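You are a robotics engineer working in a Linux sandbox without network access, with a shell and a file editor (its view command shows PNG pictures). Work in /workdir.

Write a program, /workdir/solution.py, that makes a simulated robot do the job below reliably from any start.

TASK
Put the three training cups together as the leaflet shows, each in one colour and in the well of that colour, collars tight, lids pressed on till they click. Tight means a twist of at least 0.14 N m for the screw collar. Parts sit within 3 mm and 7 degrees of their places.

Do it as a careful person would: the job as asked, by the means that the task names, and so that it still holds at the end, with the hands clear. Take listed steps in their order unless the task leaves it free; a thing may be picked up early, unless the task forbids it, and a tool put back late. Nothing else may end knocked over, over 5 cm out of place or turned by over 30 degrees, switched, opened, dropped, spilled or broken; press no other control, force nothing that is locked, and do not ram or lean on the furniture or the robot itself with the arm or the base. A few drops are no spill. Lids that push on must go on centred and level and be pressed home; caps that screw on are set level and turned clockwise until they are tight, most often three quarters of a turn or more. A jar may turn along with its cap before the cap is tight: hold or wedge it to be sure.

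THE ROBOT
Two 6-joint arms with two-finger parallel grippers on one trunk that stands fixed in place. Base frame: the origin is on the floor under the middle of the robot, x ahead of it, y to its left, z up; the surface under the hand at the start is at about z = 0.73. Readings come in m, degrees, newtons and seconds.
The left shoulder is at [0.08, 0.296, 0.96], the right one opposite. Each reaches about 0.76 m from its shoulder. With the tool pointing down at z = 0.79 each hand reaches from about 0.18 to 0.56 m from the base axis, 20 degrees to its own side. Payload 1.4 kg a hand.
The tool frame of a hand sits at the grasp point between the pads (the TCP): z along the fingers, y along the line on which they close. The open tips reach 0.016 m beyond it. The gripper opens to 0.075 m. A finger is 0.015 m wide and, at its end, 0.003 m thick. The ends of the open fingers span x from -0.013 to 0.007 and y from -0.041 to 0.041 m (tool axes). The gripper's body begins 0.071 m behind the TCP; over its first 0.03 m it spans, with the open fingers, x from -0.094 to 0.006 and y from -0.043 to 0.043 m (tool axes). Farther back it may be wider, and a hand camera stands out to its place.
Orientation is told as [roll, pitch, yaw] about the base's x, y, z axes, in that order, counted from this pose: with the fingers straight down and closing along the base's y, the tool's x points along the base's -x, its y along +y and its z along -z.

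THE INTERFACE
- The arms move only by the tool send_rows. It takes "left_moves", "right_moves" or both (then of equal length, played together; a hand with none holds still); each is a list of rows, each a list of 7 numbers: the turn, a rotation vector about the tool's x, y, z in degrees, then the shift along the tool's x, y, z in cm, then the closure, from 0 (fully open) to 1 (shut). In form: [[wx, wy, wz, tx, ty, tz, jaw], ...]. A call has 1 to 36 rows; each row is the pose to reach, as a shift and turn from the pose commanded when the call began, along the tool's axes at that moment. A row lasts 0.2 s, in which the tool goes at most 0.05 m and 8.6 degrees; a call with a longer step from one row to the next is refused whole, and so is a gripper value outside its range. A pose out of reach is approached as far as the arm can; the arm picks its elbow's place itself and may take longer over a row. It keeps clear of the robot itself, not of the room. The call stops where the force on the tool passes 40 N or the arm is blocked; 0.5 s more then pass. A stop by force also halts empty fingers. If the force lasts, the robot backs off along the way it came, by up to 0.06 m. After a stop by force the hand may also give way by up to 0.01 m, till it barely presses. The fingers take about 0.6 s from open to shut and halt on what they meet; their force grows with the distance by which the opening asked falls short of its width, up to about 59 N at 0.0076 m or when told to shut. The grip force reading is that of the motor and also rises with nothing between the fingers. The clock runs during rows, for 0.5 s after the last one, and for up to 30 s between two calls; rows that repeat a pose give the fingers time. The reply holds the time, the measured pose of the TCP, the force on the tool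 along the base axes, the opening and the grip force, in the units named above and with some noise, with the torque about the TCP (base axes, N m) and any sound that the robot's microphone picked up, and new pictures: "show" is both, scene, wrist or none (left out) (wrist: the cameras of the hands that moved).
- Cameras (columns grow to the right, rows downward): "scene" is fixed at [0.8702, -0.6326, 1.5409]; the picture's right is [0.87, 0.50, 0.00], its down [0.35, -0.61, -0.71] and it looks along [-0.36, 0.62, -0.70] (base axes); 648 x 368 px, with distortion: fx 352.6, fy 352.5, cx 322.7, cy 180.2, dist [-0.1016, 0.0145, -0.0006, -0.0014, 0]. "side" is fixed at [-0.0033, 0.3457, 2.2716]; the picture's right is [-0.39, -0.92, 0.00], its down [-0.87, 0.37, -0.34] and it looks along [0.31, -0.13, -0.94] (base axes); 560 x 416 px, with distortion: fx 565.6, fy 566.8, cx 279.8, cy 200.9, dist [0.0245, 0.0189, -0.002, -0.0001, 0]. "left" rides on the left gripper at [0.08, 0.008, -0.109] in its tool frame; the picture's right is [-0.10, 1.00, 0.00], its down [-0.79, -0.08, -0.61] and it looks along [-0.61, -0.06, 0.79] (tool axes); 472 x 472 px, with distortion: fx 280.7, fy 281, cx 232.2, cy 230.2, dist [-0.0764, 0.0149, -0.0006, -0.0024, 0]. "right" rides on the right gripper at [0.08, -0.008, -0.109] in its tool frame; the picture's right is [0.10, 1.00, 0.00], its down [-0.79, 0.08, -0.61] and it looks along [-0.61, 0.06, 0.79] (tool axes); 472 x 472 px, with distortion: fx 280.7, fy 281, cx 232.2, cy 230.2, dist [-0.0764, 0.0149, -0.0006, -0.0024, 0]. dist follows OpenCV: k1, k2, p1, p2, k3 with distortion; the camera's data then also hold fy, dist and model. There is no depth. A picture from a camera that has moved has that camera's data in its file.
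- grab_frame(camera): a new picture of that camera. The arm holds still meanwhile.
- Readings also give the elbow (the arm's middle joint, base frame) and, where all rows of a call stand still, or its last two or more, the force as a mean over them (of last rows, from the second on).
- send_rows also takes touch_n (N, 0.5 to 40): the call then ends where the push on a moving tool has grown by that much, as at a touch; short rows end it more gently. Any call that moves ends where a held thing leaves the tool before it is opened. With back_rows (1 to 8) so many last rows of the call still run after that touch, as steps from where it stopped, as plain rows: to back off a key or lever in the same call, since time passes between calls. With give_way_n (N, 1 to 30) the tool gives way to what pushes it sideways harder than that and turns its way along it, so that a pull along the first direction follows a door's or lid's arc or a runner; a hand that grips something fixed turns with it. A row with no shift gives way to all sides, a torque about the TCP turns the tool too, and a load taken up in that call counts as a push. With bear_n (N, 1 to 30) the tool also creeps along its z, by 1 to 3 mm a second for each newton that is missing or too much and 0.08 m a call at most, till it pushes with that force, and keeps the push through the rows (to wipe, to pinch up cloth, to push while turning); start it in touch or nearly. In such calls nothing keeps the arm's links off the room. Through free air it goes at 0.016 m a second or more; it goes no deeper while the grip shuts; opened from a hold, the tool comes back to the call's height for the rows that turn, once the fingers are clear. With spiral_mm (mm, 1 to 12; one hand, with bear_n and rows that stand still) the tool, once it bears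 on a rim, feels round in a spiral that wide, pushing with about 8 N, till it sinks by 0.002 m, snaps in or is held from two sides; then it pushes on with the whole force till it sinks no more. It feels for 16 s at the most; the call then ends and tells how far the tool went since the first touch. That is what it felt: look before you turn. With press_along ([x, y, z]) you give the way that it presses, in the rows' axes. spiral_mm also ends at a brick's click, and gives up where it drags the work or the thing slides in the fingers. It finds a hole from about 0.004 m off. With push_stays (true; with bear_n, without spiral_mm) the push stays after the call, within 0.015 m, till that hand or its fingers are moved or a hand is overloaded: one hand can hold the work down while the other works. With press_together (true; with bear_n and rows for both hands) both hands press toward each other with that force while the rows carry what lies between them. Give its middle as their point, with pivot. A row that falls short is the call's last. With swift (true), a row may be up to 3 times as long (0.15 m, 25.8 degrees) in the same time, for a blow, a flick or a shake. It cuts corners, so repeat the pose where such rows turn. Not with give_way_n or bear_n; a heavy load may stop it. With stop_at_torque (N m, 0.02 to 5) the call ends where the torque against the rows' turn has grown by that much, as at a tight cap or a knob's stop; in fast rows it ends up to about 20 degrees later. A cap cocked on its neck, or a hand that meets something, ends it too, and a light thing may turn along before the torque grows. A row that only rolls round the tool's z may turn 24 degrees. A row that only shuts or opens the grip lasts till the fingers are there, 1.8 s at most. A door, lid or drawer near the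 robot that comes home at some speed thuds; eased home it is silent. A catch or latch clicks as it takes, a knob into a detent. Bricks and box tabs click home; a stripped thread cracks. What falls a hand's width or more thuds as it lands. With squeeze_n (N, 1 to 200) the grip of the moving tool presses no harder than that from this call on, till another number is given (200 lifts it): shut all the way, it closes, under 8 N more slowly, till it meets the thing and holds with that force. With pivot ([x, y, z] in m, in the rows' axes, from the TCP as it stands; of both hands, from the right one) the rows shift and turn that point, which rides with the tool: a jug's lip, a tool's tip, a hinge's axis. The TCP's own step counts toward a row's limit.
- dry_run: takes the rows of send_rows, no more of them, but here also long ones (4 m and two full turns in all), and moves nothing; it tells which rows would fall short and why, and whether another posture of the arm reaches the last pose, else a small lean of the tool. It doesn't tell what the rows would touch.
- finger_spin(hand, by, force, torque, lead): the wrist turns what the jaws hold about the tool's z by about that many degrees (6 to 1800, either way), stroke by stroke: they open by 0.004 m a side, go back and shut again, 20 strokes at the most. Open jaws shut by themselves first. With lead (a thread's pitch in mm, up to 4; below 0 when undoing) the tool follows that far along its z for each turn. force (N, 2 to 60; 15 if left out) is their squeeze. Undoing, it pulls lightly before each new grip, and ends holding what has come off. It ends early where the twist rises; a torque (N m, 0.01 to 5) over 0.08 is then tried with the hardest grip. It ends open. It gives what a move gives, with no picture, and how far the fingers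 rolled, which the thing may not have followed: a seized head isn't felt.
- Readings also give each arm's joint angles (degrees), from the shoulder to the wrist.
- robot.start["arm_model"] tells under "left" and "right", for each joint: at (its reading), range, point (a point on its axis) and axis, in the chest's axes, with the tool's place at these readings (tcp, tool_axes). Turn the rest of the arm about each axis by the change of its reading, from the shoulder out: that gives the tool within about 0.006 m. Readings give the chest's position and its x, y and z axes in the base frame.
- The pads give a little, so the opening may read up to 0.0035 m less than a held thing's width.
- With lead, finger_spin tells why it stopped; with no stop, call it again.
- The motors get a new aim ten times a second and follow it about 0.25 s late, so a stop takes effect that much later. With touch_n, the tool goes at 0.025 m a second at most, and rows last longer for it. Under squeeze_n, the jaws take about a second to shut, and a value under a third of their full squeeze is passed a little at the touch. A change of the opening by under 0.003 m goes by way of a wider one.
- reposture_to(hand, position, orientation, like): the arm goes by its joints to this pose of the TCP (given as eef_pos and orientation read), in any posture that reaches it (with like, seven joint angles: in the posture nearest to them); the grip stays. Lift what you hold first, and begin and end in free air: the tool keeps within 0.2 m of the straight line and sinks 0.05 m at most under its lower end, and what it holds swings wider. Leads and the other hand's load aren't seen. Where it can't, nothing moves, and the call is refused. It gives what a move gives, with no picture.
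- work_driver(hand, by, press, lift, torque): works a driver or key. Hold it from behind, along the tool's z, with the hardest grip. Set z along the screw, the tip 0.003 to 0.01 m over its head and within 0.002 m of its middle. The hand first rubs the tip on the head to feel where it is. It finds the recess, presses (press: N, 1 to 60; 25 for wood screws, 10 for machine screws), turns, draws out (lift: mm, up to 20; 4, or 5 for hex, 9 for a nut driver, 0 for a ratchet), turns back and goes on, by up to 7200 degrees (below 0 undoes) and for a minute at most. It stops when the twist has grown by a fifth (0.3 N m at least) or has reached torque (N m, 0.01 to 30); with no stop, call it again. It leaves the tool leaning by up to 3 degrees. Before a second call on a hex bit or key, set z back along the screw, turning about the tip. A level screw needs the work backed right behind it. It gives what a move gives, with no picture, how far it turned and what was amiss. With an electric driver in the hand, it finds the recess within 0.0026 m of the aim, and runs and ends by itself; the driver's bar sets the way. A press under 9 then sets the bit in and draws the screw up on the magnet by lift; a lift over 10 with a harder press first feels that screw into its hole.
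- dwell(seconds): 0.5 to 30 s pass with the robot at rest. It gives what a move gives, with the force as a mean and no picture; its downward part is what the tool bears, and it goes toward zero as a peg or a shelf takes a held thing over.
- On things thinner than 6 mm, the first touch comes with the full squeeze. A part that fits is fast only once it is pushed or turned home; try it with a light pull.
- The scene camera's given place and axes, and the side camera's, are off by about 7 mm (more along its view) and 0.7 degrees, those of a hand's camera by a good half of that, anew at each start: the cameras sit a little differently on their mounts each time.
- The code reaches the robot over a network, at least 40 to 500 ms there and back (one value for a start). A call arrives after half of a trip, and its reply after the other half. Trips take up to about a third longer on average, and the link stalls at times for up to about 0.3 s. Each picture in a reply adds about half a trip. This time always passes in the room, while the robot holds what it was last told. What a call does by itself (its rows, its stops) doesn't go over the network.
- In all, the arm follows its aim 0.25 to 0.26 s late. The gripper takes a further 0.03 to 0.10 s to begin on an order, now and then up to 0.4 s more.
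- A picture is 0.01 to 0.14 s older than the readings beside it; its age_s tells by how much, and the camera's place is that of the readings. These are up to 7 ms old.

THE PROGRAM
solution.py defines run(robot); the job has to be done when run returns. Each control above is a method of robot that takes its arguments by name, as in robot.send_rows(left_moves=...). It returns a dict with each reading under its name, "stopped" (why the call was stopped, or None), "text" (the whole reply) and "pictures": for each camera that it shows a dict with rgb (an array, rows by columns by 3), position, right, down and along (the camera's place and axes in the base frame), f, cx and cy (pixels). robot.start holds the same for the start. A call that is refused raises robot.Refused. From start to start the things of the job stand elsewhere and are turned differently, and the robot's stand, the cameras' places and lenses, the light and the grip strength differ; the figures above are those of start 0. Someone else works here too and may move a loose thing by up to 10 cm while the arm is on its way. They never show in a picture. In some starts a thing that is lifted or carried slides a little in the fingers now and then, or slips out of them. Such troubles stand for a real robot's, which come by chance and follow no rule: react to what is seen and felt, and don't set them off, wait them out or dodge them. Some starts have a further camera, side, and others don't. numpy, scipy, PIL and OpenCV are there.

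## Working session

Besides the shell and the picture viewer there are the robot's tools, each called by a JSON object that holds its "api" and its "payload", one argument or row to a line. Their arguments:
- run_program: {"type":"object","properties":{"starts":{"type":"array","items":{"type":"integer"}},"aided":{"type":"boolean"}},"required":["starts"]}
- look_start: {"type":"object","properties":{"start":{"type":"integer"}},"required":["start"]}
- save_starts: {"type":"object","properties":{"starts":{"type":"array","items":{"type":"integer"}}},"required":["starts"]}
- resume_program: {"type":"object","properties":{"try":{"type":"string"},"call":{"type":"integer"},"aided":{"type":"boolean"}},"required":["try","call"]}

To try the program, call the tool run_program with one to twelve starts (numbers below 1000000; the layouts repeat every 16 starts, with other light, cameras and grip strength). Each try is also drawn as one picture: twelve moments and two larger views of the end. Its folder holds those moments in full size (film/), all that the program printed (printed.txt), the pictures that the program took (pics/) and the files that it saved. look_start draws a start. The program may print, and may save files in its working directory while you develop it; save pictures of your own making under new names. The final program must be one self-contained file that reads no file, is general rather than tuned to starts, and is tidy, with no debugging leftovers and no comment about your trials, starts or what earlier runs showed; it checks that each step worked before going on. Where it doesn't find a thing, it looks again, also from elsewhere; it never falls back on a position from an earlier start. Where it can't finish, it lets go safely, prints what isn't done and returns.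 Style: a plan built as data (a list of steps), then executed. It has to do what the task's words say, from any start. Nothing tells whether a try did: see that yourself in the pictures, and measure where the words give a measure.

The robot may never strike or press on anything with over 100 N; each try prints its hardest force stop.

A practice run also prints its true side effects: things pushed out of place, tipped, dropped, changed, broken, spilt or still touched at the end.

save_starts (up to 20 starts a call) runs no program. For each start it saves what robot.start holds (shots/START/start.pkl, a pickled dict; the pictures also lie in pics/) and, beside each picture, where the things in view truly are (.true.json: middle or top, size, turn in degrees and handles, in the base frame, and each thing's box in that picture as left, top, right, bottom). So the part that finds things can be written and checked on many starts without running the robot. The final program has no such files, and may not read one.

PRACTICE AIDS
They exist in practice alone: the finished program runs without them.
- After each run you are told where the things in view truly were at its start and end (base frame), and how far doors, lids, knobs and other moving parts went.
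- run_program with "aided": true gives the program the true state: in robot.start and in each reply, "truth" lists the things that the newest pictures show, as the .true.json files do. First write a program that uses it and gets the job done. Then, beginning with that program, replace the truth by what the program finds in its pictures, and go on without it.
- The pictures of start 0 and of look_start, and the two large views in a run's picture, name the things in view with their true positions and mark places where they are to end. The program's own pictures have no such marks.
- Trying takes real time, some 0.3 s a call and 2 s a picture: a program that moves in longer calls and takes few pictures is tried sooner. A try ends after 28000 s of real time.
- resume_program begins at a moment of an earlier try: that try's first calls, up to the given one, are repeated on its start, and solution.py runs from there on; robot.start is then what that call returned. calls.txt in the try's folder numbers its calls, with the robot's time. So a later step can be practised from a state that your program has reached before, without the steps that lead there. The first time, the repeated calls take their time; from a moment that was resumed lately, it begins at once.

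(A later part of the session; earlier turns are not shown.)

```bash
cd /workdir && cat src/p3_vision.py; cat ed.py; cat tr.py; cat s9.py
```

```text
# ---------------------------------------------------------------- pictures

# A finger's outline as the hand camera sees it (tool axes; y counts from the pad).
FINGER = np.array([(6, 23.7, -50), (5.8, 7.6, -10.7), (6.2, 2.5, 16), (5.5, 0, 16),
                   (-6.5, 0, 16), (-35.7, 0, -25), (-70, 0, -50)]) * MM
GRIPPER_BODY_ROW = 0.71
EDGE_NOISE = 0.6
BOARD_CHROMA = np.array([0.11, -0.19])
GLARE = 243

Outline = namedtuple("Outline", "pose points tangents outwards silhouette colours")
Edges = namedtuple("Edges", "points rays normals weights silhouette counted")
Match = namedtuple("Match", "pose quality count information pull middle")


def soft_step(x):
    return 1 / (1 + np.exp(-np.clip(x, -30, 30)))


def sample(image, places):
    places = places.astype(np.float32)
    return cv2.remap(image, places[..., 0], places[..., 1], cv2.INTER_LINEAR, borderMode=cv2.BORDER_REPLICATE)


def finger_outline(opening, sign):
    return (FINGER + (0, opening / 2, 0)) * (1, sign, 1)


def peak_offsets(strength, score, steps):
    """For each row: the sub-pixel place of its best scoring peak, and that peak's column."""
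    rows, best = np.arange(len(score)), score.argmax(1)
    before, top, after = (strength[rows, best + k] for k in range(3))
    bend = np.minimum(before - 2 * top + after, -1e-6)
    return steps[best] + 0.5 * np.clip(0.5 * (before - after) / bend, -0.5, 0.5), best


class View:
    """One picture of a hand camera, with the readings that belong to it."""

    def __init__(self, reply, side):
        picture = reply["pictures"][side]
        self.side, self.reading = side, tool_reading(reply, side)
        self.opening = reply[side + "_gripper_width"]
        self.rgb = np.asarray(picture["rgb"], np.float32)
        self.height, self.width = self.rgb.shape[:2]
        self.focal = picture["f"]
        self.matrix = np.array([[self.focal, 0, picture["cx"]],
                                [0, picture.get("fy", self.focal), picture["cy"]], [0, 0, 1]])
        self.distortion = np.array(picture.get("dist", np.zeros(5)), float)
        u, _, v = np.linalg.svd(np.c_[picture["right"], picture["down"], picture["along"]])
        self.stated_mount = inverse(self.reading) @ frame(u @ v, picture["position"])
        self.tool = self.camera = self.hidden = self.colours = None
        red, green, blue = cv2.split(np.log(cv2.GaussianBlur(self.rgb, (0, 0), 0.6) + 12))
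        self.chroma = cv2.merge([red - green, blue - green])

    def classify(self, board_chroma):
        """How teal, yellow, pink and white each pixel is; above zero means it has that colour."""
        red, blue = cv2.split(self.chroma + np.float32(BOARD_CHROMA - board_chroma))
        pink = red + 0.9 * blue
        self.colours = cv2.merge([np.minimum(-pink, 0.15 - red) - 0.27, -blue - 1.25 * np.maximum(red, 0) - 0.22,
                                  pink - 0.25, 2 * (0.085 - cv2.magnitude(red - 0.045, blue + 0.055))])

    def mask(self, colour):
        mask = (self.colours[..., colour] > 0) & (self.hidden == 0)
        if colour == WHITE:
            mask &= (self.rgb[..., 1] > 45) & (self.rgb[..., 0] < GLARE)
            mask = cv2.morphologyEx(mask.astype(np.uint8), cv2.MORPH_OPEN, np.ones((4, 4), np.uint8)) > 0
        return mask

    def pixels(self, points):
        """Pixel places of points in the camera's frame."""
        depth = np.maximum(points[:, 2], MM)
        x, y = np.clip(points[:, 0] / depth, -1.6, 1.6), np.clip(points[:, 1] / depth, -1.6, 1.6)
        k1, k2, p1, p2, k3 = self.distortion
        square = x * x + y * y
        gain = 1 + square * (k1 + square * (k2 + square * k3))
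        bent = np.stack([x * gain + 2 * p1 * x * y + p2 * (square + 2 * x * x),
                         y * gain + 2 * p2 * x * y + p1 * (square + 2 * y * y)], 1)
        return bent * np.diag(self.matrix)[:2] + self.matrix[:2, 2]

    def project(self, points):
        return self.pixels(carry(inverse(self.camera), points))

    def rays(self, pixels):
        """Points at depth 1 (x and y only) behind the pixels."""
        flat = np.asarray(pixels, float).reshape(-1, 1, 2)
        return cv2.undistortPointsIter(flat, self.matrix, self.distortion, None, None, (3, 12, 1e-6)).reshape(-1, 2)

    def on_level(self, pixel, level):
        """Where the pixel's ray meets a level; far away if it never does."""
        ray = self.camera[:3, :3] @ np.r_[self.rays(pixel)[0], 1]
        return self.camera[:3, 3] + ray * (level - self.camera[2, 3]) / min(ray[2], -0.01)

    def hide_gripper(self, mount):
        self.hidden = np.zeros((self.height, self.width), np.uint8)
        self.hidden[int(GRIPPER_BODY_ROW * self.height):] = 1
        for sign in (1, -1):
            corners = self.pixels(carry(inverse(mount), finger_outline(self.opening, sign)))
            cv2.fillPoly(self.hidden, [np.round(corners).astype(np.int32)], 1)
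        self.hidden = cv2.dilate(self.hidden, np.ones((5, 5), np.uint8))

    def shows(self, points):
        """Which points, in the camera's frame, lie in the picture and clear of the gripper."""
        pixels = self.pixels(points)
        shown = (points[:, 2] > 0.03) & (pixels > 3).all(1) & (pixels < (self.width - 4, self.height - 4)).all(1)
        shown[shown] = self.hidden[pixels[shown, 1].astype(int), pixels[shown, 0].astype(int)] == 0
        return shown

    def profiles(self, image, pixels, normals, steps):
        """Values of the image across each edge, averaged a little along it."""
        places = pixels[:, None] + steps[:, None] * normals[:, None]
        aside = (normals[:, ::-1] * (1, -1))[:, None]
        return (sample(image, places) + sample(image, places + aside) + sample(image, places - aside)) / 3

    def lines(self, pixels, normals):
        """Edge lines through the pixels, undistorted: their rays and their normals in pixels."""
        rays = self.rays(pixels)
        run = unit(self.rays(pixels + normals[:, ::-1] * (1, -1)) - rays)
        return rays, run[:, ::-1] * (-self.focal, self.focal)

    def outline(self, shape, colour, pose, others):
        """The part of the shape's outline that nothing hides."""
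        local = inverse(self.camera) @ pose
        eye = inverse(local)[:3, 3]
        outline = shape.outline(eye, colour)
        shown = self.shows(carry(local, outline[0]))
        point, tangent, normal, silhouette, tint = (column[shown] for column in outline)
        sight = unit(eye - point)
        out = unit(cross(tangent, sight))
        out *= np.sign((out * normal).sum(1))[:, None]
        seen = ~blocks(shape, point + 0.5 * MM * (out + sight) + 0.3 * MM * normal, sight)
        for other, other_colour, other_pose in others:
            into = inverse(other_pose) @ pose
            back = sight @ into[:3, :3].T
            for margin in (-MM, MM):
                seen[seen] = ~blocks(other, carry(into, (point + margin * out)[seen]), back[seen], np.linalg.norm(eye))
            if other_colour == colour:
                edge = seen & silhouette
                silhouette[edge] = ~blocks(other, carry(into, (point + MM * out)[edge]), -back[edge])
        if colour is not None:
            edge = seen & silhouette
            silhouette[edge] = ~blocks(shape, (point + 1.2 * MM * out)[edge], -sight[edge])
        return Outline(pose, *(column[seen] for column in (point, tangent, out, silhouette, tint)))

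    def edges(self, outline, pose, reach):
        """Picture edges within `reach` pixels of the outline, put at the pose."""
        _, point, tangent, out, silhouette, tint = outline
        if len(point) < 12:
            return None
        local = inverse(self.camera) @ pose
        pixels = self.pixels(carry(local, point))
        normals = unit(self.pixels(carry(local, point + 0.1 * MM * tangent)) - pixels)[:, ::-1] * (1, -1)
        normals *= np.sign((normals * (self.pixels(carry(local, point + 0.1 * MM * out)) - pixels)).sum(1))[:, None]
        steps = np.arange(-reach - 2, reach + 2.01, 0.5)
        colours = self.profiles(self.rgb, pixels, normals, steps)
        change = colours[:, 2:] - colours[:, :-2]
        change = np.linalg.norm(change - 0.45 * change.mean(2, keepdims=True), axis=2)
        strength = change[:, 2:-2] / 2 + (change[:, 1:-3] + change[:, 3:-1]) / 4
        rows = np.arange(len(point))
        member = sample(self.colours, pixels[:, None] + steps[:, None] * normals[:, None])[rows, :, tint]
        inner, outer = member[:, :-8], member[:, 8:]
        if tint[0] == WHITE:
            fitting = np.where(silhouette[:, None], np.clip(0.45 + 4 * (inner - outer), 0.05, 1), 0.7)
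            fitting *= soft_step((inner + 0.55) / 0.08)
        else:
            fitting = np.where(silhouette[:, None], np.clip(6 * (inner - outer), 0, 1) * soft_step((inner + 0.15) / 0.03),
                               soft_step(np.maximum(inner, outer) / 0.03))
            fitting[tint < 0] = 1
        middle = strength[:, 1:-1]
        fitting *= (middle >= strength[:, :-2]) & (middle > strength[:, 2:])
        steps = steps[4:-4]
        places, best = peak_offsets(strength, np.sqrt(middle) * fitting * np.exp(-0.5 * (steps / reach) ** 2), steps)
        top = middle[rows, best] ** 2
        weights = np.minimum(1.5 * fitting[rows, best], 1) * top / (top + 20)
        rays, normals = self.lines(pixels + places[:, None] * normals, normals)
        return Edges(point, rays, normals, weights, silhouette, np.where(silhouette, 1.0, 0.3))


def misfit(edges, pose, camera):
    """Pixel distances of the outline from its edges, and their slopes for a nudge of the pose."""
    arms = edges.points @ pose[:3, :3].T
    seen = carry(inverse(camera), arms + pose[:3, 3])
    rays = seen[:, :2] / seen[:, 2:]
    slope = np.c_[edges.normals, -(rays * edges.normals).sum(1)] / seen[:, 2:] @ camera[:3, :3].T
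    return ((rays - edges.rays) * edges.normals).sum(1), np.c_[slope, cross(arms, slope)]


def align(find_edges, pose, doubt, camera, reaches):
    """Move a pose, within its covariance `doubt`, until its outline lies on the picture's edges."""
    start, prior = pose, np.linalg.inv(doubt)
    for reach in reaches:
        edges = find_edges(pose, reach)
        if edges is None:
            return None
        for stage in range(4):
            error, slope = misfit(edges, pose, camera)
            width = 0.4 + reach / (2 + stage)
            weights = edges.weights * edges.counted / (EDGE_NOISE * (1 + (error / width) ** 2)) ** 2
            information, pull = slope.T @ (slope * weights[:, None]), -slope.T @ (weights * error)
            step = np.linalg.solve(information + prior, pull - prior @ offset(pose, start))
            pose, error, pull = nudge(pose, step), error + slope @ step, pull - information @ step
    found = edges.weights * np.exp(-0.5 * (error / 0.9) ** 2)
    return Match(pose, found @ edges.counted / edges.counted.sum(), edges.counted.sum(), information, pull,
                 carry(pose, edges.points).mean(0))


def match_shape(view, shape, colour, pose, doubt, others, reaches):
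    """Fit a shape to the picture; `others` are (shape, colour, pose) of what may hide it."""
    def sight(other, other_pose):
        ray = carry(other_pose, other.centre[None])[0] - view.camera[:3, 3]
        return unit(ray), math.asin(min(1.0, other.radius / np.linalg.norm(ray)))

    ray, size = sight(shape, pose)
    near = []
    for other in others:
        other_ray, other_size = sight(other[0], other[2])
        if ray @ other_ray > math.cos(size + other_size):
            near.append(other)
    outline = view.outline(shape, colour, pose, near)

    def find_edges(at, reach):
        nonlocal outline
        step = offset(at, outline.pose)
        if np.linalg.norm(step[:3]) > 4 * MM or np.linalg.norm(step[3:]) > 3 * DEG:
            outline = view.outline(shape, colour, at, near)
        return view.edges(outline, at, reach)

    return align(find_edges, pose, doubt, view.camera, reaches)


def find_mount(view):
    """The camera's true seat on its hand, from the outline of the fingers."""
    brightness = view.rgb.mean(2)
    points, tangents, signs = [], [], []
    for sign in (1, -1):
        corners = finger_outline(view.opening, sign)[:-1]
        for a, b in zip(corners, corners[1:]):
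            for point in along(a, b, 2.5 * MM):
                points.append(point)
                tangents.append(unit(b - a))
                signs.append(sign)
    points, tangents, signs = np.array(points), np.array(tangents), np.array(signs)

    def find_edges(tool, reach):
        pixels = view.pixels(carry(tool, points))
        normals = unit(view.pixels(carry(tool, points + 0.1 * MM * tangents)) - pixels)[:, ::-1] * (-1, 1)
        normals *= signs[:, None]
        steps = np.arange(-reach - 1, reach + 1.01, 0.5)
        values = view.profiles(brightness, pixels, normals, steps)
        rise = values[:, 2:] - values[:, :-2]
        middle, steps = rise[:, 1:-1], steps[2:-2]
        score = middle / (values[:, 2:-2] + 10) * (middle >= rise[:, 2:]) * (middle >= rise[:, :-2])
        places, best = peak_offsets(rise, score * np.exp(-0.5 * (steps / reach) ** 2), steps)
        top = np.maximum(middle[np.arange(len(best)), best], 0) ** 2
        rays, normals = view.lines(pixels + places[:, None] * normals, normals)
        return Edges(points, rays, normals, top / (top + 36), signs > 0, np.ones(len(points)))

    tool = inverse(view.stated_mount)
    about = lever(tool[:3, 3])
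    doubt = about @ spread(3 * MM, 4 * MM, 0.25 * DEG, 0.25 * DEG) @ about.T
    match = align(find_edges, tool, doubt, np.eye(4), (20, 16, 12, 8, 6, 4, 3, 3))
    return inverse(match.pose), match.quality


def steady_mount(views):
    """The camera's seat as the clearer of several pictures have it."""
    found = sorted(map(find_mount, views), key=lambda entry: -entry[1])
    mounts = [mount for mount, quality in found if quality > 0.75 * found[0][1]]
    return nudge(mounts[0], np.median([offset(mount, mounts[0]) for mount in mounts], 0))


def stamp(view, shape, pose, corner, size, scale):
    """The shape's silhouette on a grid of `size` cells of `scale` pixels that begins at `corner`."""
    cells = np.clip((view.project(carry(pose, shape.cloud)) - corner) / scale + 0.5, 0, size - 1).astype(int)
    image = np.zeros((size, size), np.float32)
    image[cells[:, 1], cells[:, 0]] = 1
    image = cv2.morphologyEx(image, cv2.MORPH_CLOSE, np.ones((3, 3), np.uint8))
    return image * cv2.blur(image, (3, 3)) ** 1.5


def blobs(mask, least):
    """Middles and areas of the mask's patches, largest first."""
    joined = cv2.dilate(mask.astype(np.uint8), np.ones((3, 3), np.uint8))
    _, _, stats, middles = cv2.connectedComponentsWithStats(joined)
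    areas = stats[:, cv2.CC_STAT_AREA]
    return [(middles[i], areas[i]) for i in np.argsort(-areas) if i > 0 and areas[i] >= least]


def likely_poses(view, pixel, mask, unknown, kinds):
    """(overlap, kind, pose) for each way a part may lie on the patch at `pixel`, best first."""
    size, slack = 64, 11
    middle = view.on_level(pixel, BOARD_Z + 0.02)
    scale = 2.8 * MM * view.focal / carry(inverse(view.camera), middle[None])[0, 2]
    corner = pixel - scale * size / 2
    ticks = np.roll(np.arange(size), slack) * scale
    places = np.stack(np.meshgrid(ticks + corner[0], ticks + corner[1]), -1).astype(np.float32)
    patch = cv2.remap(mask.astype(np.float32), places, None, cv2.INTER_LINEAR)
    known = np.maximum(patch, 1 - cv2.remap(unknown.astype(np.float32), places, None, cv2.INTER_LINEAR, borderValue=1))
    patch, known = fft.rfft2(patch), fft.rfft2(known)
    guesses = []
    for kind in kinds:
        shape = SHAPES[kind]
        for tilt, count, span, usual in LIES[kind]:
            pose = resting(kind, tilt * DEG, 0, (TABLE_Z + BOARD_Z) / 2)
            level = carry(pose, shape.centre[None])[0, 2]
            poses = [spin(heading) @ pose for heading in np.arange(count) * span * DEG / count]
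            place = shift(*view.on_level(pixel, level)[:2])
            stamps = np.array([stamp(view, shape, place @ pose, corner, size, scale) for pose in poses])
            halos = np.array([cv2.dilate(np.sign(image), np.ones((9, 9), np.uint8)) for image in stamps])
            inner, outer = fft.rfft2(stamps).conj(), fft.rfft2(halos).conj()
            common, visible, around = (fft.irfft2(product)[:, :2 * slack + 1, :2 * slack + 1]
                                       for product in (patch * inner, known * inner, patch * outer))
            unseen = stamps.sum((1, 2), keepdims=True) - visible
            overlap = common / (visible + around - common + 0.25 * unseen + 5)
            for i in np.argsort(-overlap.max((1, 2)))[:2]:
                _, score, _, cell = cv2.minMaxLoc(overlap[i].copy())
                place = view.on_level(pixel + (np.array(cell) - slack) * scale, level)
                guesses.append((score * (1 if usual else 0.85), kind, shift(*place[:2]) @ poses[i]))
    return sorted(guesses, key=lambda guess: -guess[0])

import sys
def sub(f,a,b,n=1):
    p='/workdir/src/'+f;s=open(p).read()
    assert s.count(a)>=1,(f,a[:60])
    assert n!=1 or s.count(a)==1,('many',f,a[:60])
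    open(p,'w').write(s.replace(a,b))
def between(f,a,b,new):
    p='/workdir/src/'+f;s=open(p).read();i=s.index(a);j=s.index(b,i) if b else len(s)
    open(p,'w').write(s[:i]+new+s[j:])
G,S,V,W,P,X='p1_geo.py','p2_shapes.py','p3_vision.py','p4_world.py','p5_plan.py','p6_exec.py'
import json,glob,pickle
def truth(s):
    T={}
    for f in glob.glob(f'shots/{s}/pics/*.true.json'):
        for t in json.load(open(f))['things']:
            T[(t['name'],tuple(t['centre']))]=t
    return sorted(T.values(),key=lambda t:t['name'])
if __name__=='__main__':
  for s in range(16):
    d=pickle.load(open(f'shots/{s}/start.pkl','rb'))
    print('==',s,d['left_eef_pos'],d['right_eef_pos'],d['chest position'],d['chest axes'][0],[c for c in ('scene','side') if c in d or c in d.get('pictures',{})], d['pictures']['scene']['position'])
    l={}
    for t in truth(s):
        l.setdefault(t['name'],[]).append('(%.3f %.3f %.3f y%d t%d)'%(*t['centre'],t['yaw'],t['tilt']))
    for k,v in l.items(): print('  ',k[:14].ljust(14),*v)
from s1 import *
def survey(s):
    f=f'lab/w{s}.pk'
    import os
    if os.path.exists(f): return pickle.load(open(f,'rb'))
    L=load('018_start'+s);w=World()
    R=[(i,r,h) for i,(n,k,r) in enumerate(L[:16]) for h in SIDES if h in r.get('pictures',{})]
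    for h in SIDES: w.mounts[h],q=find_mount(View(L[0][2],h))
    for i,r,h in R[2:]+R[:2]: w.observe(View(r,h))
    pickle.dump(w,open(f,'wb'));return w
SEAT={'cup':0,'ring':.080,'spout':.092,'collar':.091,'lid':.1095}
def desc(side,M):
    q,d=joints(side,M);return f'{side[0]} q{np.round(q[3:]/DEG).astype(int)} d{d:.3f} lean{math.acos(-M[2,2])/DEG:.0f}'
def beta(g): return round(math.atan2(-g[2,0],-g[2,2])/DEG)
if __name__=='__main__':
  t0=time.time();print({k:len(grasps(k).cost) for k in ASSEMBLY},len(hand_points(.07)),time.time()-t0)
  for s in sys.argv[1].split(','):
    w=survey(s);print('==',s);T0=time.time()
    for p in w.parts[1:]:
        if p.pose is None: continue
        c=(p.index-1)%3;seat=w.well(c)@shift(z=SEAT[p.kind])
        goals=[(seat@spin(a*DEG),0 if abs(a-90)<20 else 4) for a in range(0,180,15)] if p.kind=='ring' else [(seat,0)]
        for n in range(4):
            t0=time.time()
            try: side,g,place,cost=Planner(w,p).transfer(p,goals,.05)
            except Trouble as e: print('  FAIL',e,np.round(p.pose[:3,3],3),round(tilt_of(p.pose)/DEG));break
            done=any(place is x for x,_ in goals)
            if cost>4 or n: print('  ',p,np.round(p.pose[:3,3],3),'t%.0f'%(tilt_of(p.pose)/DEG),desc(side,p.pose@g.pose),'b%.0f'%(math.acos(-g.pose[2,2])/DEG),'w%.0f'%(g.width*1000),'c%.1f'%cost,'goal' if done else np.round(place[:3,3],2),'%.1fs'%(time.time()-t0))
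            p.pose=place if done or p.kind in('ring','cup') else shift(*place[:2,3],w.ground(place[:3,3]))
            if done: p.pose=seat@spin(math.pi/2);break
    t0=time.time()
    for c in range(3):
        co=w.parts[10+c];o=Planner(w,co,*w.parts[13:]).stroke(w.well(c)@shift(z=.0995),120);print('  stroke',o[0],np.round(np.array(o[1:])/DEG),end='')
    print(' %.1fs total %.0fs'%(time.time()-t0,time.time()-T0))
```

{"api": "run_program", "payload": {
  "starts": [0,3,6,9],
  "aided": true
}}

```text
start 0: the program ran to its end; ended at 722 s after 271 calls; force stops 0; side effects: cups pink handles is still touched; picture: runs/021_start0/film.png
truly, at the start (base frame, m): training cup middle [0.405, 0.454, 0.79], turned -77.0 degrees; handle ring middle [0.656, -0.068, 0.764], turned -144.0 degrees; drinking spout middle [0.367, -0.252, 0.749], turned 122.0 degrees; training cup middle [0.343, 0.296, 0.779], turned 71.0 degrees; handle ring middle [0.578, 0.271, 0.77], turned -17.0 degrees; drinking spout middle [0.346, -0.11, 0.749], turned -109.0 degrees; training cup middle [0.532, 0.405, 0.79], turned 134.0 degrees; handle ring middle [0.342, 0.166, 0.759], turned -153.0 degrees; drinking spout middle [0.379, -0.382, 0.754], turned -5.0 degrees; screw collar middle [0.688, -0.251, 0.75], turned -44.0 degrees; cup lid middle [0.595, -0.383, 0.758], turned 44.0 degrees; screw collar middle [0.685, -0.344, 0.751], turned -126.0 degrees; cup lid middle [0.558, -0.097, 0.758], turned 89.0 degrees; screw collar middle [0.484, -0.358, 0.753], turned 65.0 degrees; cup lid middle [0.515, -0.182, 0.758], turned -132.0 degrees; cup holder middle [0.455, 0.04, 0.754], turned -90.0 degrees
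truly, at the end (base frame, m): training cup middle [0.455, 0.135, 0.797], turned -128.0 degrees; handle ring middle [0.455, 0.135, 0.802], turned -93.0 degrees; drinking spout middle [0.367, -0.252, 0.749], turned 122.0 degrees; training cup middle [0.456, 0.039, 0.797], turned 38.0 degrees; handle ring middle [0.456, 0.04, 0.802], turned 40.0 degrees; drinking spout middle [0.346, -0.11, 0.749], turned -109.0 degrees; training cup middle [0.454, -0.056, 0.797], turned 66.0 degrees; handle ring middle [0.266, 0.508, 0.961], turned -40.0 degrees; drinking spout middle [0.377, -0.382, 0.754], turned -4.0 degrees; screw collar middle [0.688, -0.251, 0.75], turned -44.0 degrees; cup lid middle [0.595, -0.383, 0.758], turned 44.0 degrees; screw collar middle [0.685, -0.344, 0.751], turned -126.0 degrees; cup lid middle [0.558, -0.097, 0.758], turned 89.0 degrees; screw collar middle [0.484, -0.358, 0.753], turned 65.0 degrees; cup lid middle [0.515, -0.182, 0.758], turned -132.0 degrees; checked tea towel middle [0.274, 0.63, 0.748]

start 3: the program ran to its end; ended at 387 s after 139 calls; force stops 0; side effects: cups pink handles is still touched; picture: runs/021_start3/film.png
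truly, at the start (base frame, m): training cup middle [0.319, 0.412, 0.756], turned -86.0 degrees; handle ring middle [0.6, -0.1, 0.771], turned -90.0 degrees; drinking spout middle [0.371, -0.313, 0.749], turned 56.0 degrees; training cup middle [0.336, 0.209, 0.756], turned 97.0 degrees; handle ring middle [0.612, 0.164, 0.77], turned -105.0 degrees; drinking spout middle [0.375, -0.105, 0.751], turned -171.0 degrees; training cup middle [0.58, 0.329, 0.79], turned 133.0 degrees; handle ring middle [0.6, -0.01, 0.771], turned -90.0 degrees; drinking spout middle [0.344, -0.227, 0.749], turned -63.0 degrees; screw collar middle [0.52, -0.206, 0.753], turned 57.0 degrees; cup lid middle [0.637, -0.4, 0.758], turned -147.0 degrees; screw collar middle [0.551, -0.382, 0.753], turned 91.0 degrees; cup lid middle [0.523, -0.476, 0.747], turned 43.0 degrees; screw collar middle [0.695, -0.195, 0.749], turned -173.0 degrees; cup lid middle [0.631, -0.305, 0.758], turned -142.0 degrees; cup holder middle [0.455, -0.01, 0.754], turned -90.0 degrees
truly, at the end (base frame, m): training cup middle [0.282, 0.004, 0.756], turned 0.0 degrees; handle ring middle [0.6, -0.1, 0.771], turned -90.0 degrees; drinking spout middle [0.371, -0.313, 0.749], turned 56.0 degrees; training cup middle [0.336, 0.209, 0.756], turned 97.0 degrees; handle ring middle [0.619, 0.19, 0.756], turned -105.0 degrees; drinking spout middle [0.375, -0.105, 0.751], turned -171.0 degrees; training cup middle [0.456, -0.105, 0.797], turned 80.0 degrees; handle ring middle [0.274, -0.508, 0.965], turned -147.0 degrees; drinking spout middle [0.344, -0.227, 0.749], turned -63.0 degrees; screw collar middle [0.52, -0.206, 0.753], turned 57.0 degrees; cup lid middle [0.637, -0.4, 0.758], turned -147.0 degrees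; screw collar middle [0.551, -0.382, 0.753], turned 91.0 degrees; cup lid middle [0.523, -0.476, 0.747], turned 43.0 degrees; screw collar middle [0.695, -0.195, 0.749], turned -173.0 degrees; cup lid middle [0.631, -0.305, 0.758], turned -142.0 degrees; checked tea towel middle [0.274, 0.58, 0.748]

start 6: the program ran to its end; ended at 702 s after 266 calls; force stops 0; side effects: cups pink handles is still touched; picture: runs/021_start6/film.png
truly, at the start (base frame, m): training cup middle [0.347, 0.139, 0.779], turned -91.0 degrees; handle ring middle [0.363, -0.242, 0.759], turned 6.0 degrees; drinking spout middle [0.362, -0.028, 0.749], turned 1.0 degrees; training cup middle [0.549, 0.29, 0.79], turned -3.0 degrees; handle ring middle [0.653, 0.091, 0.764], turned -39.0 degrees; drinking spout middle [0.695, -0.151, 0.751], turned -147.0 degrees; training cup middle [0.526, 0.196, 0.79], turned -127.0 degrees; handle ring middle [0.6, -0.06, 0.771], turned -90.0 degrees; drinking spout middle [0.594, -0.509, 0.754], turned -76.0 degrees; screw collar middle [0.356, -0.431, 0.742], turned 110.0 degrees; cup lid middle [0.661, -0.261, 0.758], turned 115.0 degrees; screw collar middle [0.687, -0.393, 0.75], turned 134.0 degrees; cup lid middle [0.605, -0.344, 0.758], turned -88.0 degrees; screw collar middle [0.546, -0.248, 0.753], turned -177.0 degrees; cup lid middle [0.509, -0.515, 0.747], turned 150.0 degrees; cup holder middle [0.455, -0.06, 0.754], turned -90.0 degrees
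truly, at the end (base frame, m): training cup middle [0.455, 0.035, 0.797], turned -90.0 degrees; handle ring middle [0.456, 0.036, 0.802], turned 38.0 degrees; drinking spout middle [0.362, -0.028, 0.749], turned 1.0 degrees; training cup middle [0.455, -0.06, 0.797], turned -29.0 degrees; handle ring middle [0.455, -0.061, 0.802], turned -71.0 degrees; drinking spout middle [0.695, -0.151, 0.751], turned -147.0 degrees; training cup middle [0.455, -0.156, 0.797], turned -173.0 degrees; handle ring middle [0.273, -0.506, 0.962], turned -170.0 degrees; drinking spout middle [0.594, -0.51, 0.754], turned -77.0 degrees; screw collar middle [0.356, -0.431, 0.742], turned 110.0 degrees; cup lid middle [0.661, -0.261, 0.758], turned 115.0 degrees; screw collar middle [0.688, -0.393, 0.75], turned 134.0 degrees; cup lid middle [0.605, -0.344, 0.758], turned -88.0 degrees; screw collar middle [0.546, -0.248, 0.753], turned -177.0 degrees; cup lid middle [0.509, -0.515, 0.747], turned 150.0 degrees; checked tea towel middle [0.274, 0.53, 0.748]

start 9: the program ran to its end; ended at 562 s after 238 calls; force stops 0; side effects: none; picture: runs/021_start9/film.png
truly, at the start (base frame, m): training cup middle [0.539, 0.527, 0.79], turned -161.0 degrees; handle ring middle [0.658, 0.042, 0.764], turned 139.0 degrees; drinking spout middle [0.434, -0.151, 0.76], turned -69.0 degrees; training cup middle [0.366, 0.412, 0.779], turned 32.0 degrees; handle ring middle [0.645, 0.298, 0.752], turned 152.0 degrees; drinking spout middle [0.365, -0.034, 0.749], turned 71.0 degrees; training cup middle [0.537, 0.34, 0.79], turned -70.0 degrees; handle ring middle [0.341, 0.23, 0.759], turned 171.0 degrees; drinking spout middle [0.644, -0.246, 0.76], turned -149.0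 degrees; screw collar middle [0.521, -0.316, 0.748], turned 145.0 degrees; cup lid middle [0.535, -0.159, 0.758], turned 99.0 degrees; screw collar middle [0.4, -0.266, 0.753], turned -116.0 degrees; cup lid middle [0.653, -0.106, 0.758], turned 114.0 degrees; screw collar middle [0.515, -0.075, 0.753], turned 180.0 degrees; cup lid middle [0.348, -0.169, 0.747], turned -170.0 degrees; cup holder middle [0.455, 0.14, 0.754], turned -90.0 degrees
truly, at the end (base frame, m): training cup middle [0.456, 0.235, 0.797], turned 155.0 degrees; handle ring middle [0.457, 0.235, 0.802], turned 90.0 degrees; drinking spout middle [0.434, -0.151, 0.76], turned -69.0 degrees; training cup middle [0.456, 0.139, 0.797], turned 8.0 degrees; handle ring middle [0.456, 0.14, 0.802], turned -89.0 degrees; drinking spout middle [0.328, 0.0, 0.749], turned 75.0 degrees; training cup middle [0.456, 0.046, 0.797], turned -99.0 degrees; handle ring middle [0.289, 0.212, 0.745], turned 89.0 degrees; drinking spout middle [0.644, -0.246, 0.76], turned -149.0 degrees; screw collar middle [0.521, -0.316, 0.748], turned 145.0 degrees; cup lid middle [0.535, -0.159, 0.758], turned 99.0 degrees; screw collar middle [0.4, -0.266, 0.753], turned -116.0 degrees; cup lid middle [0.653, -0.106, 0.758], turned 114.0 degrees; screw collar middle [0.515, -0.075, 0.753], turned 180.0 degrees; cup lid middle [0.348, -0.169, 0.747], turned -170.0 degrees; checked tea towel middle [0.274, 0.73, 0.748]
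```

```bash
cd /workdir; cut -c1-260 runs/021_start0/out.txt | sed -n '1,400p' | grep -v "travel" | awk '/===== 4/{f=1} f' | head -150
```

```text
93 226s ===== 4 put the ring on the teal cup real 300 cpu 22
93 226s  plan teal ring [655.4 -75.2 790.0] t7.1 h36 q0.79/74 err[-2.2 -4.7 1.7] T7 Y-144.0 r [650.5 -76.4 795.5] q[19 96 16] d0.484 lean42 b45 w56 c1.2 -> [451.7 131.7 828.4]
96 239s   look r | teal ring [655.4 -74.8 790.1] t7.1 h36 q0.81/163 err[-2.3 -4.3 1.8] T7 Y-144.0 | teal cup [451.5 132.1 748.4] t0.2 h-60 UNSEEN err[-3.4 -2.0 0.4] T0 Y-125.0
97 244s     creep [-1.1 -1.1 -1.3] [-0.2 0.5 -0.1] F [-5.8, -2.0, 0.5]
98 246s     creep [-0.8 -0.8 -1.9] [-0.2 0.3 -0.0] F [0.9, -0.3, 1.9]
99 249s     closed 55.7
101 252s   look r | teal ring [658.0 -73.4 813.9] t8.5 h36 q0.62/139 err[-3.1 -4.5 3.6] T7 Y-143.0 | teal cup [451.5 132.1 748.4] t0.2 h-60 UNSEEN err[-3.4 -2.0 0.4] T0 Y-125.0 grip [0.2 -0.0 3.6] [0.9 3.1 -0.7] w55.7
101 252s  placing r [447.7 124.8 835.8] q[  2  78 -10] d0.416 lean48
103 259s   look r | teal ring [457.0 130.5 874.2] t1.7 h89 q0.82/154 err[-5.2 -3.2 1.7] T3 Y-91.0 | teal cup [451.1 132.1 748.4] t0.1 h-60 q0.77/133 err[-3.8 -2.0 0.4] T0 Y-125.0 grip [-0.1 -0.1 3.6] [1.4 2.8 -0.9] w55.7
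104 262s     creep [-0.4 -0.5 -1.3] [-0.1 0.2 -0.0] F [-1.0, -0.2, 0.0]
105 263s   look r | teal ring [451.2 133.5 852.3] t0.6 h90 q0.80/147 err[-4.5 -2.5 1.8] T1 Y-90.0 | teal cup [451.5 132.2 748.5] t0.1 h-60 q0.75/103 err[-3.4 -1.8 0.5] T0 Y-125.0 grip [-0.0 -0.1 3.6] [1.6 2.6 -1.1] w55.7
106 266s     creep free [-1.8 -2.5 -6.3] [-0.6 0.5 0.1] F [-0.9, -1.1, 0.5]
107 269s     creep pace free [-1.4 -0.5 -4.2] [-0.3 0.3 0.0] F [-0.6, 0.2, -0.4]
108 274s     creep pace free [0.6 -0.6 -1.1] [0.1 -0.0 0.0] F [-0.9, -0.1, -0.3]
109 277s     creep free [-0.8 -1.2 -2.4] [-0.3 0.3 0.0] F [0.1, -1.2, -0.5]
109 277s     let go
112 281s   look r ~yellow ring | teal ring [451.4 131.3 828.6] t0.3 h91 q0.85/94 err[-3.6 -3.8 2.1] T0 Y-89.0 | teal cup [451.3 131.8 748.5] t0.1 h-60 q0.88/101 err[-2.6 -3.2 0.5] T0 Y-126.0
112 281s ===== 5 put the ring on the yellow cup real 389 cpu 25
112 281s  plan yellow ring [641.3 267.4 761.2] t65.2 h-17 q0.80/87 err[13.0 11.7 -5.1] T65 Y-17.0 l [630.4 270.3 790.3] q[ 22 108 -94] d0.446 lean31 b90 w4 c15.0 -> [310.9 341.1 755.3]
116 309s   look l ~yellow ring | yellow ring [627.7 252.6 766.2] t66.4 h-18 q0.72/146 err[-0.7 -2.5 0.4] T65 Y-17.0 | yellow cup [452.0 36.8 748.4] t0.2 h-31 UNSEEN err[-2.8 -3.1 0.4] T0 Y42.0
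116 309s  plan yellow ring [627.7 252.6 766.2] t66.4 h-18 q0.72/146 err[-0.7 -2.5 0.4] T65 Y-17.0 l [617.5 255.7 795.5] q[ 23 108 -94] d0.439 lean30 b90 w4 c14.9 -> [310.9 341.1 755.3]
118 324s   look l | yellow ring [628.0 250.9 766.5] t66.4 h-19 q0.79/161 err[-0.4 -4.1 0.7] T65 Y-17.0 | yellow cup [452.2 36.2 748.4] t0.2 h-31 UNSEEN err[-2.6 -3.7 0.4] T0 Y42.0
119 328s     creep [-2.2 1.1 -5.3] [0.2 0.6 -0.0] F [-2.3, 0.8, 0.9]
120 330s     creep [0.5 0.5 0.4] [0.1 -0.0 0.1] F [-0.6, 1.3, 0.9]
121 333s     closed 3.9
123 336s   look l | yellow ring [625.1 253.6 791.9] t66.7 h-18 q0.80/88 err[-0.2 -3.2 2.2] T67 Y-17.0 | yellow cup [452.2 36.2 748.4] t0.2 h-31 UNSEEN err[-2.6 -3.7 0.4] T0 Y42.0 grip [2.7 0.3 -0.4] [-0.8 2.5 0.1] w3.9
123 336s  placing l [321.1 337.1 783.3] q[66 93 51] d0.386 lean30
126 346s   look l | yellow ring [314.1 343.3 778.0] t65.8 h150 q0.85/85 err[-6.6 -2.0 -0.0] T66 Y146.0 | yellow cup [452.2 36.2 748.4] t0.2 h-31 UNSEEN err[-2.6 -3.7 0.4] T0 Y42.0 grip [2.7 0.3 -0.9] [-0.7 3.0 0.2] w3.9
127 349s     creep free [-1.0 -1.3 -1.8] [-0.2 0.4 0.1] F [0.2, -1.1, 0.0]
127 349s     let go
130 354s   look l | yellow ring [313.8 342.2 756.9] t64.6 h150 q0.85/159 err[-5.2 -4.0 1.4] T65 Y150.0 | yellow cup [452.2 36.2 748.4] t0.2 h-31 UNSEEN err[-2.7 -3.7 0.4] T0 Y42.0
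130 354s  plan yellow ring [313.8 342.2 756.9] t64.6 h150 q0.85/159 err[-5.2 -4.0 1.4] T65 Y150.0 r [303.7 283.4 754.7] q[ 13 100 -62] d0.479 lean40 b70 w8 c4.6 -> [452.4 36.3 828.4]
135 371s   look r | yellow ring [315.8 342.8 756.4] t64.6 h150 q0.83/165 err[-3.1 -3.3 0.9] T65 Y150.0 | yellow cup [452.2 36.2 748.3] t0.2 h-31 UNSEEN err[-2.6 -3.8 0.3] T0 Y42.0
136 375s     creep [-0.5 -1.0 -3.6] [-0.5 0.2 -0.2] F [-0.8, 0.4, 0.4]
137 378s     creep [-0.0 -1.2 -1.0] [-0.3 0.2 0.2] F [0.3, 1.6, -1.4]
138 380s     closed 9.3
140 383s   look r | yellow ring [314.5 341.1 775.9] t65.6 h151 q0.84/141 err[-3.2 -2.1 1.8] T66 Y153.0 | yellow cup [452.3 36.3 748.3] t0.2 h-31 UNSEEN err[-2.6 -3.7 0.3] T0 Y42.0 grip [-2.2 1.1 1.1] [-0.5 0.0 -1.2] w9.3
140 383s  placing r [395.7 29.9 807.1] q[-65  90   1] d0.242 lean70
142 390s   look r | yellow ring [455.3 40.9 872.0] t0.8 h90 q0.89/121 err[-3.4 -4.2 1.5] T1 Y90.0 | yellow cup [452.5 36.0 748.2] t0.2 h-31 q0.75/84 err[-2.4 -3.9 0.2] T0 Y42.0 grip [-2.4 1.5 1.8] [-0.6 0.2 -1.5] w9.3
143 394s     creep [0.1 0.4 1.2] [0.3 -0.1 0.1] F [-0.8, 0.6, -1.0]
144 394s   look r | yellow ring [453.5 35.9 849.5] t0.2 h90 q0.89/77 err[-3.5 -3.2 2.0] T0 Y89.0 | yellow cup [452.3 36.1 748.3] t0.2 h-31 q0.81/61 err[-2.6 -3.8 0.3] T0 Y42.0 grip [-2.5 1.7 2.0] [-0.6 0.2 -1.6] w9.3
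145 398s     creep free [-4.8 -3.3 -6.3] [-1.0 1.0 0.0] F [0.2, 1.6, -0.2]
146 401s     creep pace free [-4.3 -2.8 -6.1] [-0.9 1.1 -0.1] F [-0.1, 0.2, 0.8]
147 406s     creep pace free [-3.4 -2.4 -6.2] [-0.8 0.9 0.0] F [0.2, -0.1, 1.9]
148 409s     creep [-1.1 0.6 0.6] [0.0 0.1 0.1] F [0.6, -0.7, -0.8]
148 409s PRINT put the ring on the yellow cup: the yellow ring would not go on
149 410s  placing r [395.4 29.1 807.1] q[-66  90   1] d0.241 lean70
151 413s   look r | yellow ring [453.9 35.8 865.9] t0.4 h90 q0.89/124 err[-3.1 -3.3 1.4] T0 Y90.0 | yellow cup [452.4 36.1 748.3] t0.2 h-31 q0.79/83 err[-3.5 -2.8 0.3] T0 Y42.0 grip [-2.6 1.9 2.6] [-0.8 0.4 -1.7] w9.3
152 416s     creep [-0.8 0.2 1.1] [0.2 -0.1 0.1] F [0.4, 0.5, -0.8]
153 417s   look r | yellow ring [453.4 36.9 850.0] t0.2 h90 q0.90/76 err[-3.7 -3.2 1.5] T0 Y90.0 | yellow cup [452.4 36.0 748.2] t0.2 h-31 q0.79/64 err[-3.5 -2.8 0.2] T0 Y42.0 grip [-2.6 2.1 2.8] [-0.9 0.5 -1.7] w9.3
154 420s     creep free [-0.4 -0.5 0.2] [0.3 -0.2 -0.2] F [1.3, -0.5, -1.2]
155 423s     creep free [-1.1 -1.1 -1.3] [0.1 0.0 -0.1] F [0.2, -0.6, -0.2]
155 423s     let go
158 428s   look r | yellow ring [452.8 36.8 828.4] t0.2 h90 q0.87/75 err[-4.1 -4.1 1.9] T0 Y90.0 | yellow cup [452.7 36.4 748.2] t0.2 h-31 q0.87/45 err[-3.2 -3.4 0.2] T0 Y42.0
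158 428s ===== 6 put the ring on the pink cup real 590 cpu 52
158 428s  plan pink ring [339.4 163.6 784.0] t0.3 h27 q0.87/167 err[-2.5 -2.5 0.5] T0 Y-153.0 l [338.5 167.4 790.8] q[ 16  69 -55] d0.262 lean25 b25 w56 c0.9 -> [453.1 -59.6 828.1]
162 444s   look l | pink ring [339.4 163.5 784.0] t0.3 h27 q0.88/195 err[-2.5 -2.5 0.5] T0 Y-153.0 | pink cup [451.9 -59.5 748.0] t0.4 h-65 q0.71/102 err[-3.9 -3.7 0.0] T0 Y79.0
163 449s     creep [-0.5 -0.3 -0.4] [-0.1 0.2 -0.1] F [-0.9, 0.3, 0.9]
164 452s     closed 54.6
166 455s   look l | pink ring [337.1 165.2 813.3] t1.0 h27 q0.85/168 err[-2.9 -1.4 0.8] T1 Y-153.0 | pink cup [452.3 -57.1 752.0] t8.7 h-66 q0.79/36 err[-2.3 -8.3 3.4] T0 Y79.0 grip [1.6 0.1 0.4] [-0.2 0.7 0.3] w54.6
166 455s  placing l [452.0 -68.3 838.9] q[ 44 102  27] d0.474 lean26
168 461s   look l | pink ring [456.6 -69.2 875.1] t0.8 h90 q0.87/149 err[-4.2 -3.5 1.6] T1 Y-90.0 | pink cup [452.2 -57.1 752.0] t8.7 h-66 UNSEEN err[-2.4 -8.3 3.4] T0 Y79.0 grip [1.4 0.1 0.7] [-0.4 0.6 -0.1] w54.6
169 464s     creep [-1.0 0.8 -3.1] [0.2 0.4 -0.0] F [2.0, -1.6, 1.6]
170 465s   look l | pink ring [455.3 -69.8 856.5] t0.3 h90 q0.87/123 err[-3.5 -3.9 1.0] T0 Y-90.0 | pink cup [452.2 -57.1 752.0] t8.7 h-66 UNSEEN err[-1.3 -8.3 3.4] T0 Y79.0 grip [1.4 0.1 0.9] [-0.5 0.6 -0.2] w54.6
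171 469s     creep free [-5.3 0.9 -13.3] [0.5 1.8 -0.1] F [-1.3, 2.4, 1.5]
172 472s     creep pace free [-6.1 1.1 -13.3] [0.5 2.3 -0.1] F [0.9, 0.0, 4.7]
173 477s     creep pace free [-6.5 1.3 -13.2] [0.5 2.1 -0.3] F [0.4, 0.4, 3.7]
174 480s     creep [-0.7 -0.3 -0.8] [-0.1 0.1 0.1] F [-0.9, 1.1, 1.3]
174 480s PRINT put the ring on the pink cup: the pink ring would not go on
175 481s  placing l [451.6 -68.1 839.2] q[ 44 102  27] d0.474 lean26
177 484s   look l | pink ring [454.8 -68.4 867.8] t0.3 h90 q0.87/137 err[-4.2 -3.3 1.3] T1 Y-90.0 | pink cup [452.2 -57.1 752.0] t8.7 h-66 UNSEEN err[-1.3 -8.3 3.4] T0 Y75.0 grip [1.3 0.1 1.0] [-0.5 0.5 -0.3] w54.5
178 487s     creep [-0.5 1.1 -2.5] [0.3 0.6 0.0] F [-0.2, 0.3, 1.1]
179 488s   look l | pink ring [455.3 -70.4 856.6] t0.6 h90 q0.86/123 err[-3.5 -3.5 1.1] T0 Y-90.0 | pink cup [452.2 -57.1 752.0] t8.7 h-66 UNSEEN err[-1.3 -8.3 3.4] T0 Y76.0 grip [1.3 0.1 0.9] [-0.5 0.6 -0.2] w54.5
180 492s     creep free [-5.9 0.9 -13.9] [0.7 1.9 -0.2] F [0.5, 0.1, 3.5]
181 495s     creep pace free [-7.0 0.8 -13.6] [0.6 1.8 -0.3] F [-0.3, -0.2, 4.2]
182 500s     creep pace free [-8.0 2.4 -13.7] [0.9 2.3 -0.0] F [-1.1, -0.6, 4.7]
183 503s     creep [-1.4 0.0 -2.1] [0.2 0.3 -0.0] F [-1.4, 2.5, 0.5]
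183 503s PRINT put the ring on the pink cup: the pink ring would not go on
184 505s  placing l [451.5 -68.1 839.3] q[ 44 102  27] d0.474 lean26
186 507s   look l | pink ring [454.0 -68.7 867.9] t0.1 h90 q0.86/137 err[-4.0 -3.7 1.4] T0 Y-90.0 | pink cup [452.3 -57.1 752.0] t8.7 h-66 UNSEEN err[-1.3 -8.3 3.4] T0 Y75.0 grip [1.3 0.1 1.0] [-0.6 0.5 -0.3] w54.3
187 511s     creep [-1.4 0.2 -2.3] [0.1 0.3 -0.1] F [1.6, -2.4, 2.3]
188 512s   look l | pink ring [456.0 -69.0 856.4] t0.2 h90 q0.86/123 err[-3.9 -3.1 0.9] T0 Y-90.0 | pink cup [452.3 -57.1 752.0] t8.7 h-66 UNSEEN err[-2.3 -8.3 3.4] T0 Y75.0 grip [1.3 0.1 1.0] [-0.6 0.5 -0.2] w54.3
189 515s     creep free [-5.3 0.9 -13.7] [0.5 1.9 0.0] F [-1.2, 0.9, 3.7]
190 518s     creep pace free [-6.7 0.8 -13.9] [0.6 2.0 -0.2] F [0.7, -0.5, 5.2]
191 523s     creep pace free [-6.1 1.5 -13.6] [0.5 2.2 -0.2] F [0.6, -1.1, 3.5]
192 526s     creep [1.3 -1.2 2.3] [-0.2 -0.3 0.1] F [-1.4, 1.4, -0.8]
192 526s PRINT put the ring on the pink cup: the pink ring would not go on
193 527s  placing l [451.5 -68.1 839.3] q[ 44 102  27] d0.474 lean26
195 530s   look l | pink ring [454.5 -68.7 868.3] t0.1 h90 q0.87/138 err[-3.5 -3.7 1.8] T0 Y-90.0 | pink cup [452.3 -57.1 752.0] t8.7 h-66 UNSEEN err[-0.3 -8.3 3.4] T0 Y71.0 grip [1.3 0.1 1.0] [-0.6 0.5 -0.2] w54.5
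196 534s     creep [-0.3 0.1 -2.4] [0.1 0.1 0.1] F [-0.9, 0.1, 0.2]
197 534s   look l | pink ring [454.8 -69.2 856.5] t0.1 h90 q0.85/123 err[-3.2 -3.2 1.0] T0 Y-90.0 | pink cup [452.3 -57.1 752.0] t8.7 h-66 UNSEEN err[-1.3 -8.3 3.4] T1 Y70.0 grip [1.3 0.1 1.0] [-0.5 0.5 -0.2] w54.5
198 538s     creep free [-5.0 0.2 -13.7] [0.5 1.9 -0.2] F [-2.0, 2.2, 2.2]
199 541s     creep pace free [-6.5 1.4 -13.8] [0.5 2.0 0.1] F [0.5, 0.8, 4.0]
200 546s     creep pace free [-5.3 0.7 -13.6] [0.5 2.0 -0.0] F [-2.2, 1.5, 2.3]
201 549s     creep [-0.9 -0.0 2.2] [-0.2 -0.2 0.0] F [2.0, -0.4, 0.5]
201 549s PRINT put the ring on the pink cup: the pink ring would not go on
202 550s  placing None
202 550s  placing None
202 550s  placing None
202 550s  placing None
202 550s ===== 7 put a spout on the teal cup real 936 cpu 61
202 550s  placing l [448.9 132.8 836.6] q[22 93  7] d0.358 lean26
204 556s   look l | pink ring [458.7 128.4 884.7] t0.7 h89 q0.81/165 err[-1.6 -3.6 1.2] T3 Y-91.0 | teal cup [453.5 132.0 748.4] t3.1 h-59 q0.79/57 err[-2.0 -3.1 -0.7] T3 Y-126.0 grip [1.4 0.1 0.4] [-0.3 3.8 0.6] w54.7
205 559s     creep [-0.1 1.5 0.2] [0.4 0.2 0.3] F [0.7, -0.3, 1.1]
206 560s   look l ~pink cup | pink ring [454.6 128.9 853.2] t16.2 h89 q0.74/129 err[-5.0 -2.4 2.6] T16 Y-91.0 | teal cup [453.8 131.5 748.4] t3.1 h-59 UNSEEN err[3.2 -7.6 -1.6] T6 Y-121.0 grip [2.8 0.2 -3.0] [-0.0 20.3 1.2] w54.7
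207 565s     creep [3.0 0.3 1.3] [0.1 -0.4 0.3] F [-0.6, 1.2, 0.5]
208 566s   look l | pink ring [456.5 129.6 850.2] t0.3 h90 q0.69/115 err[-4.6 -3.4 1.7] T0 Y-90.0 | teal cup [453.8 131.4 748.4] t3.1 h-59 UNSEEN err[1.2 -7.6 -0.6] T3 Y-120.0 grip [2.3 0.2 -2.3] [-0.1 20.2 1.0] w54.7
209 569s     creep free [-4.1 2.3 -7.0] [0.9 1.2 0.1] F [-2.3, 0.1, 2.4]
210 573s     creep pace free [-4.3 2.6 -6.6] [0.8 1.4 0.1] F [-2.5, -0.7, 2.3]
211 578s     creep pace free [-4.8 2.8 -6.4] [0.7 1.3 0.0] F [-1.6, 0.6, 2.9]
212 580s     creep [1.4 0.5 1.9] [0.0 -0.3 0.1] F [0.5, 0.2, -0.4]
212 580s PRINT put a spout on the teal cup: the pink ring would not go on
213 582s  placing l [455.1 130.2 833.4] q[-12  97   8] d0.282 lean45
215 585s   look l | pink ring [457.2 129.1 866.5] t1.2 h90 q0.72/127 err[-4.3 -2.9 2.0] T2 Y-90.0 | teal cup [457.4 132.1 747.5] t3.0 h-75 q0.66/87 err[3.4 -3.6 -1.6] T3 Y-120.0 grip [2.1 0.2 -2.1] [-0.1 21.2 1.0] w54.7
216 588s     creep [-1.4 1.4 -0.7] [0.3 0.1 -0.0] F [-0.2, -0.9, 0.0]
217 589s   look l | pink ring [460.7 134.4 851.2] t0.3 h90 q0.68/110 err[-4.4 -2.7 1.7] T0 Y-90.0 | teal cup [457.6 132.0 747.5] t2.9 h-75 UNSEEN err[3.6 -6.7 -3.6] T9 Y-121.0 grip [2.2 0.2 -2.2] [-0.1 21.6 1.0] w54.7
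218 592s     creep [-1.4 1.2 -0.8] [0.2 0.4 0.1] F [0.7, -0.3, -0.7]
219 594s   look l | pink ring [460.2 134.1 851.2] t0.2 h89 q0.65/109 err[-4.7 -3.0 1.7] T0 Y-90.0 | teal cup [457.8 131.9 747.5] t2.9 h-75 UNSEEN err[3.8 -5.8 -3.6] T8 Y-121.0 grip [2.4 0.2 -2.3] [-0.1 22.0 1.0] w54.7
220 597s     creep free [-5.8 7.8 -10.5] [1.8 1.9 0.6] F [-1.3, -0.1, 2.4]
221 600s     creep pace free [-3.1 8.9 -8.0] [1.7 1.1 0.7] F [-0.5, -0.2, 1.6]
222 605s     creep pace free [-3.1 7.0 -7.8] [1.6 1.2 0.8] F [-0.9, -0.6, 2.5]
223 608s     creep [-0.9 1.1 0.4] [0.4 0.2 -0.0] F [0.6, 0.1, -0.1]
223 608s PRINT put a spout on the teal cup: the pink ring would not go on
224 610s  placing None
224 610s  placing None
224 610s  placing None
224 610s  placing None
224 610s  placing None
224 610s PRINT put a spout on the teal cup: there is no place to put the pink ring down
225 612s  placing None
225 612s  placing None
225 612s  placing None
225 612s  placing None
225 612s  placing None
225 612s PRINT put a spout on the teal cup: there is no place to put the pink ring down
226 613s  placing None
226 613s  placing None
226 613s  placing None
226 613s  placing None
226 613s ===== 8 put a spout on the yellow cup real 1205 cpu 66
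226 613s  placing l [450.2 37.5 833.5] q[ -9 107  17] d0.321 lean47
228 617s   look l | pink ring [449.6 44.7 862.8] t2.5 h89 q0.77/120 err[-5.4 -1.7 1.3] T3 Y-90.0 | yellow cup [452.7 36.7 748.4] t0.1 h-32 q0.75/62 err[-3.2 -3.2 0.4] T0 Y42.0 grip [2.7 0.2 -3.1] [0.0 23.3 1.3] w54.7
229 620s     creep [-2.2 -3.1 -4.6] [-0.5 0.7 -0.5] F [0.1, 0.7, 2.6]
230 621s   look l | pink ring [454.7 40.5 856.0] t0.6 h90 q0.76/99 err[-6.3 -1.3 1.5] T1 Y-89.0 | yellow cup [452.7 36.8 748.4] t0.1 h-32 UNSEEN err[-5.3 -0.1 -1.6] T5 Y43.0 grip [2.9 0.3 -3.4] [0.0 24.0 1.4] w54.7
231 624s     creep [-2.5 -3.0 -4.2] [-0.4 0.6 -0.6] F [0.1, 0.0, 2.3]
232 626s   look l | pink ring [454.8 39.6 855.7] t0.6 h90 q0.79/92 err[-7.1 -2.2 1.2] T1 Y-89.0 | yellow cup [452.7 36.7 748.4] t0.1 h-32 UNSEEN err[-5.3 -0.2 -1.6] T5 Y43.0 grip [3.2 0.3 -3.6] [0.0 24.3 1.5] w54.7
233 629s     creep [-2.0 -2.1 -4.0] [-0.5 0.6 -0.4] F [-0.2, 0.4, 2.7]
234 630s   look l | pink ring [454.8 39.4 855.7] t0.7 h90 q0.81/91 err[-7.1 -1.4 1.2] T1 Y-89.0 | yellow cup [452.7 36.7 748.4] t0.1 h-32 UNSEEN err[-5.3 -0.1 -1.6] T6 Y43.0 grip [3.3 0.3 -3.9] [0.0 24.6 1.5] w54.7
235 633s     creep free [-7.0 1.5 -14.9] [0.8 2.3 -0.4] F [-2.0, 1.4, 5.9]
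236 636s     creep pace free [-8.3 2.8 -14.5] [1.1 2.5 -0.6] F [-0.8, 1.4, 4.4]
```

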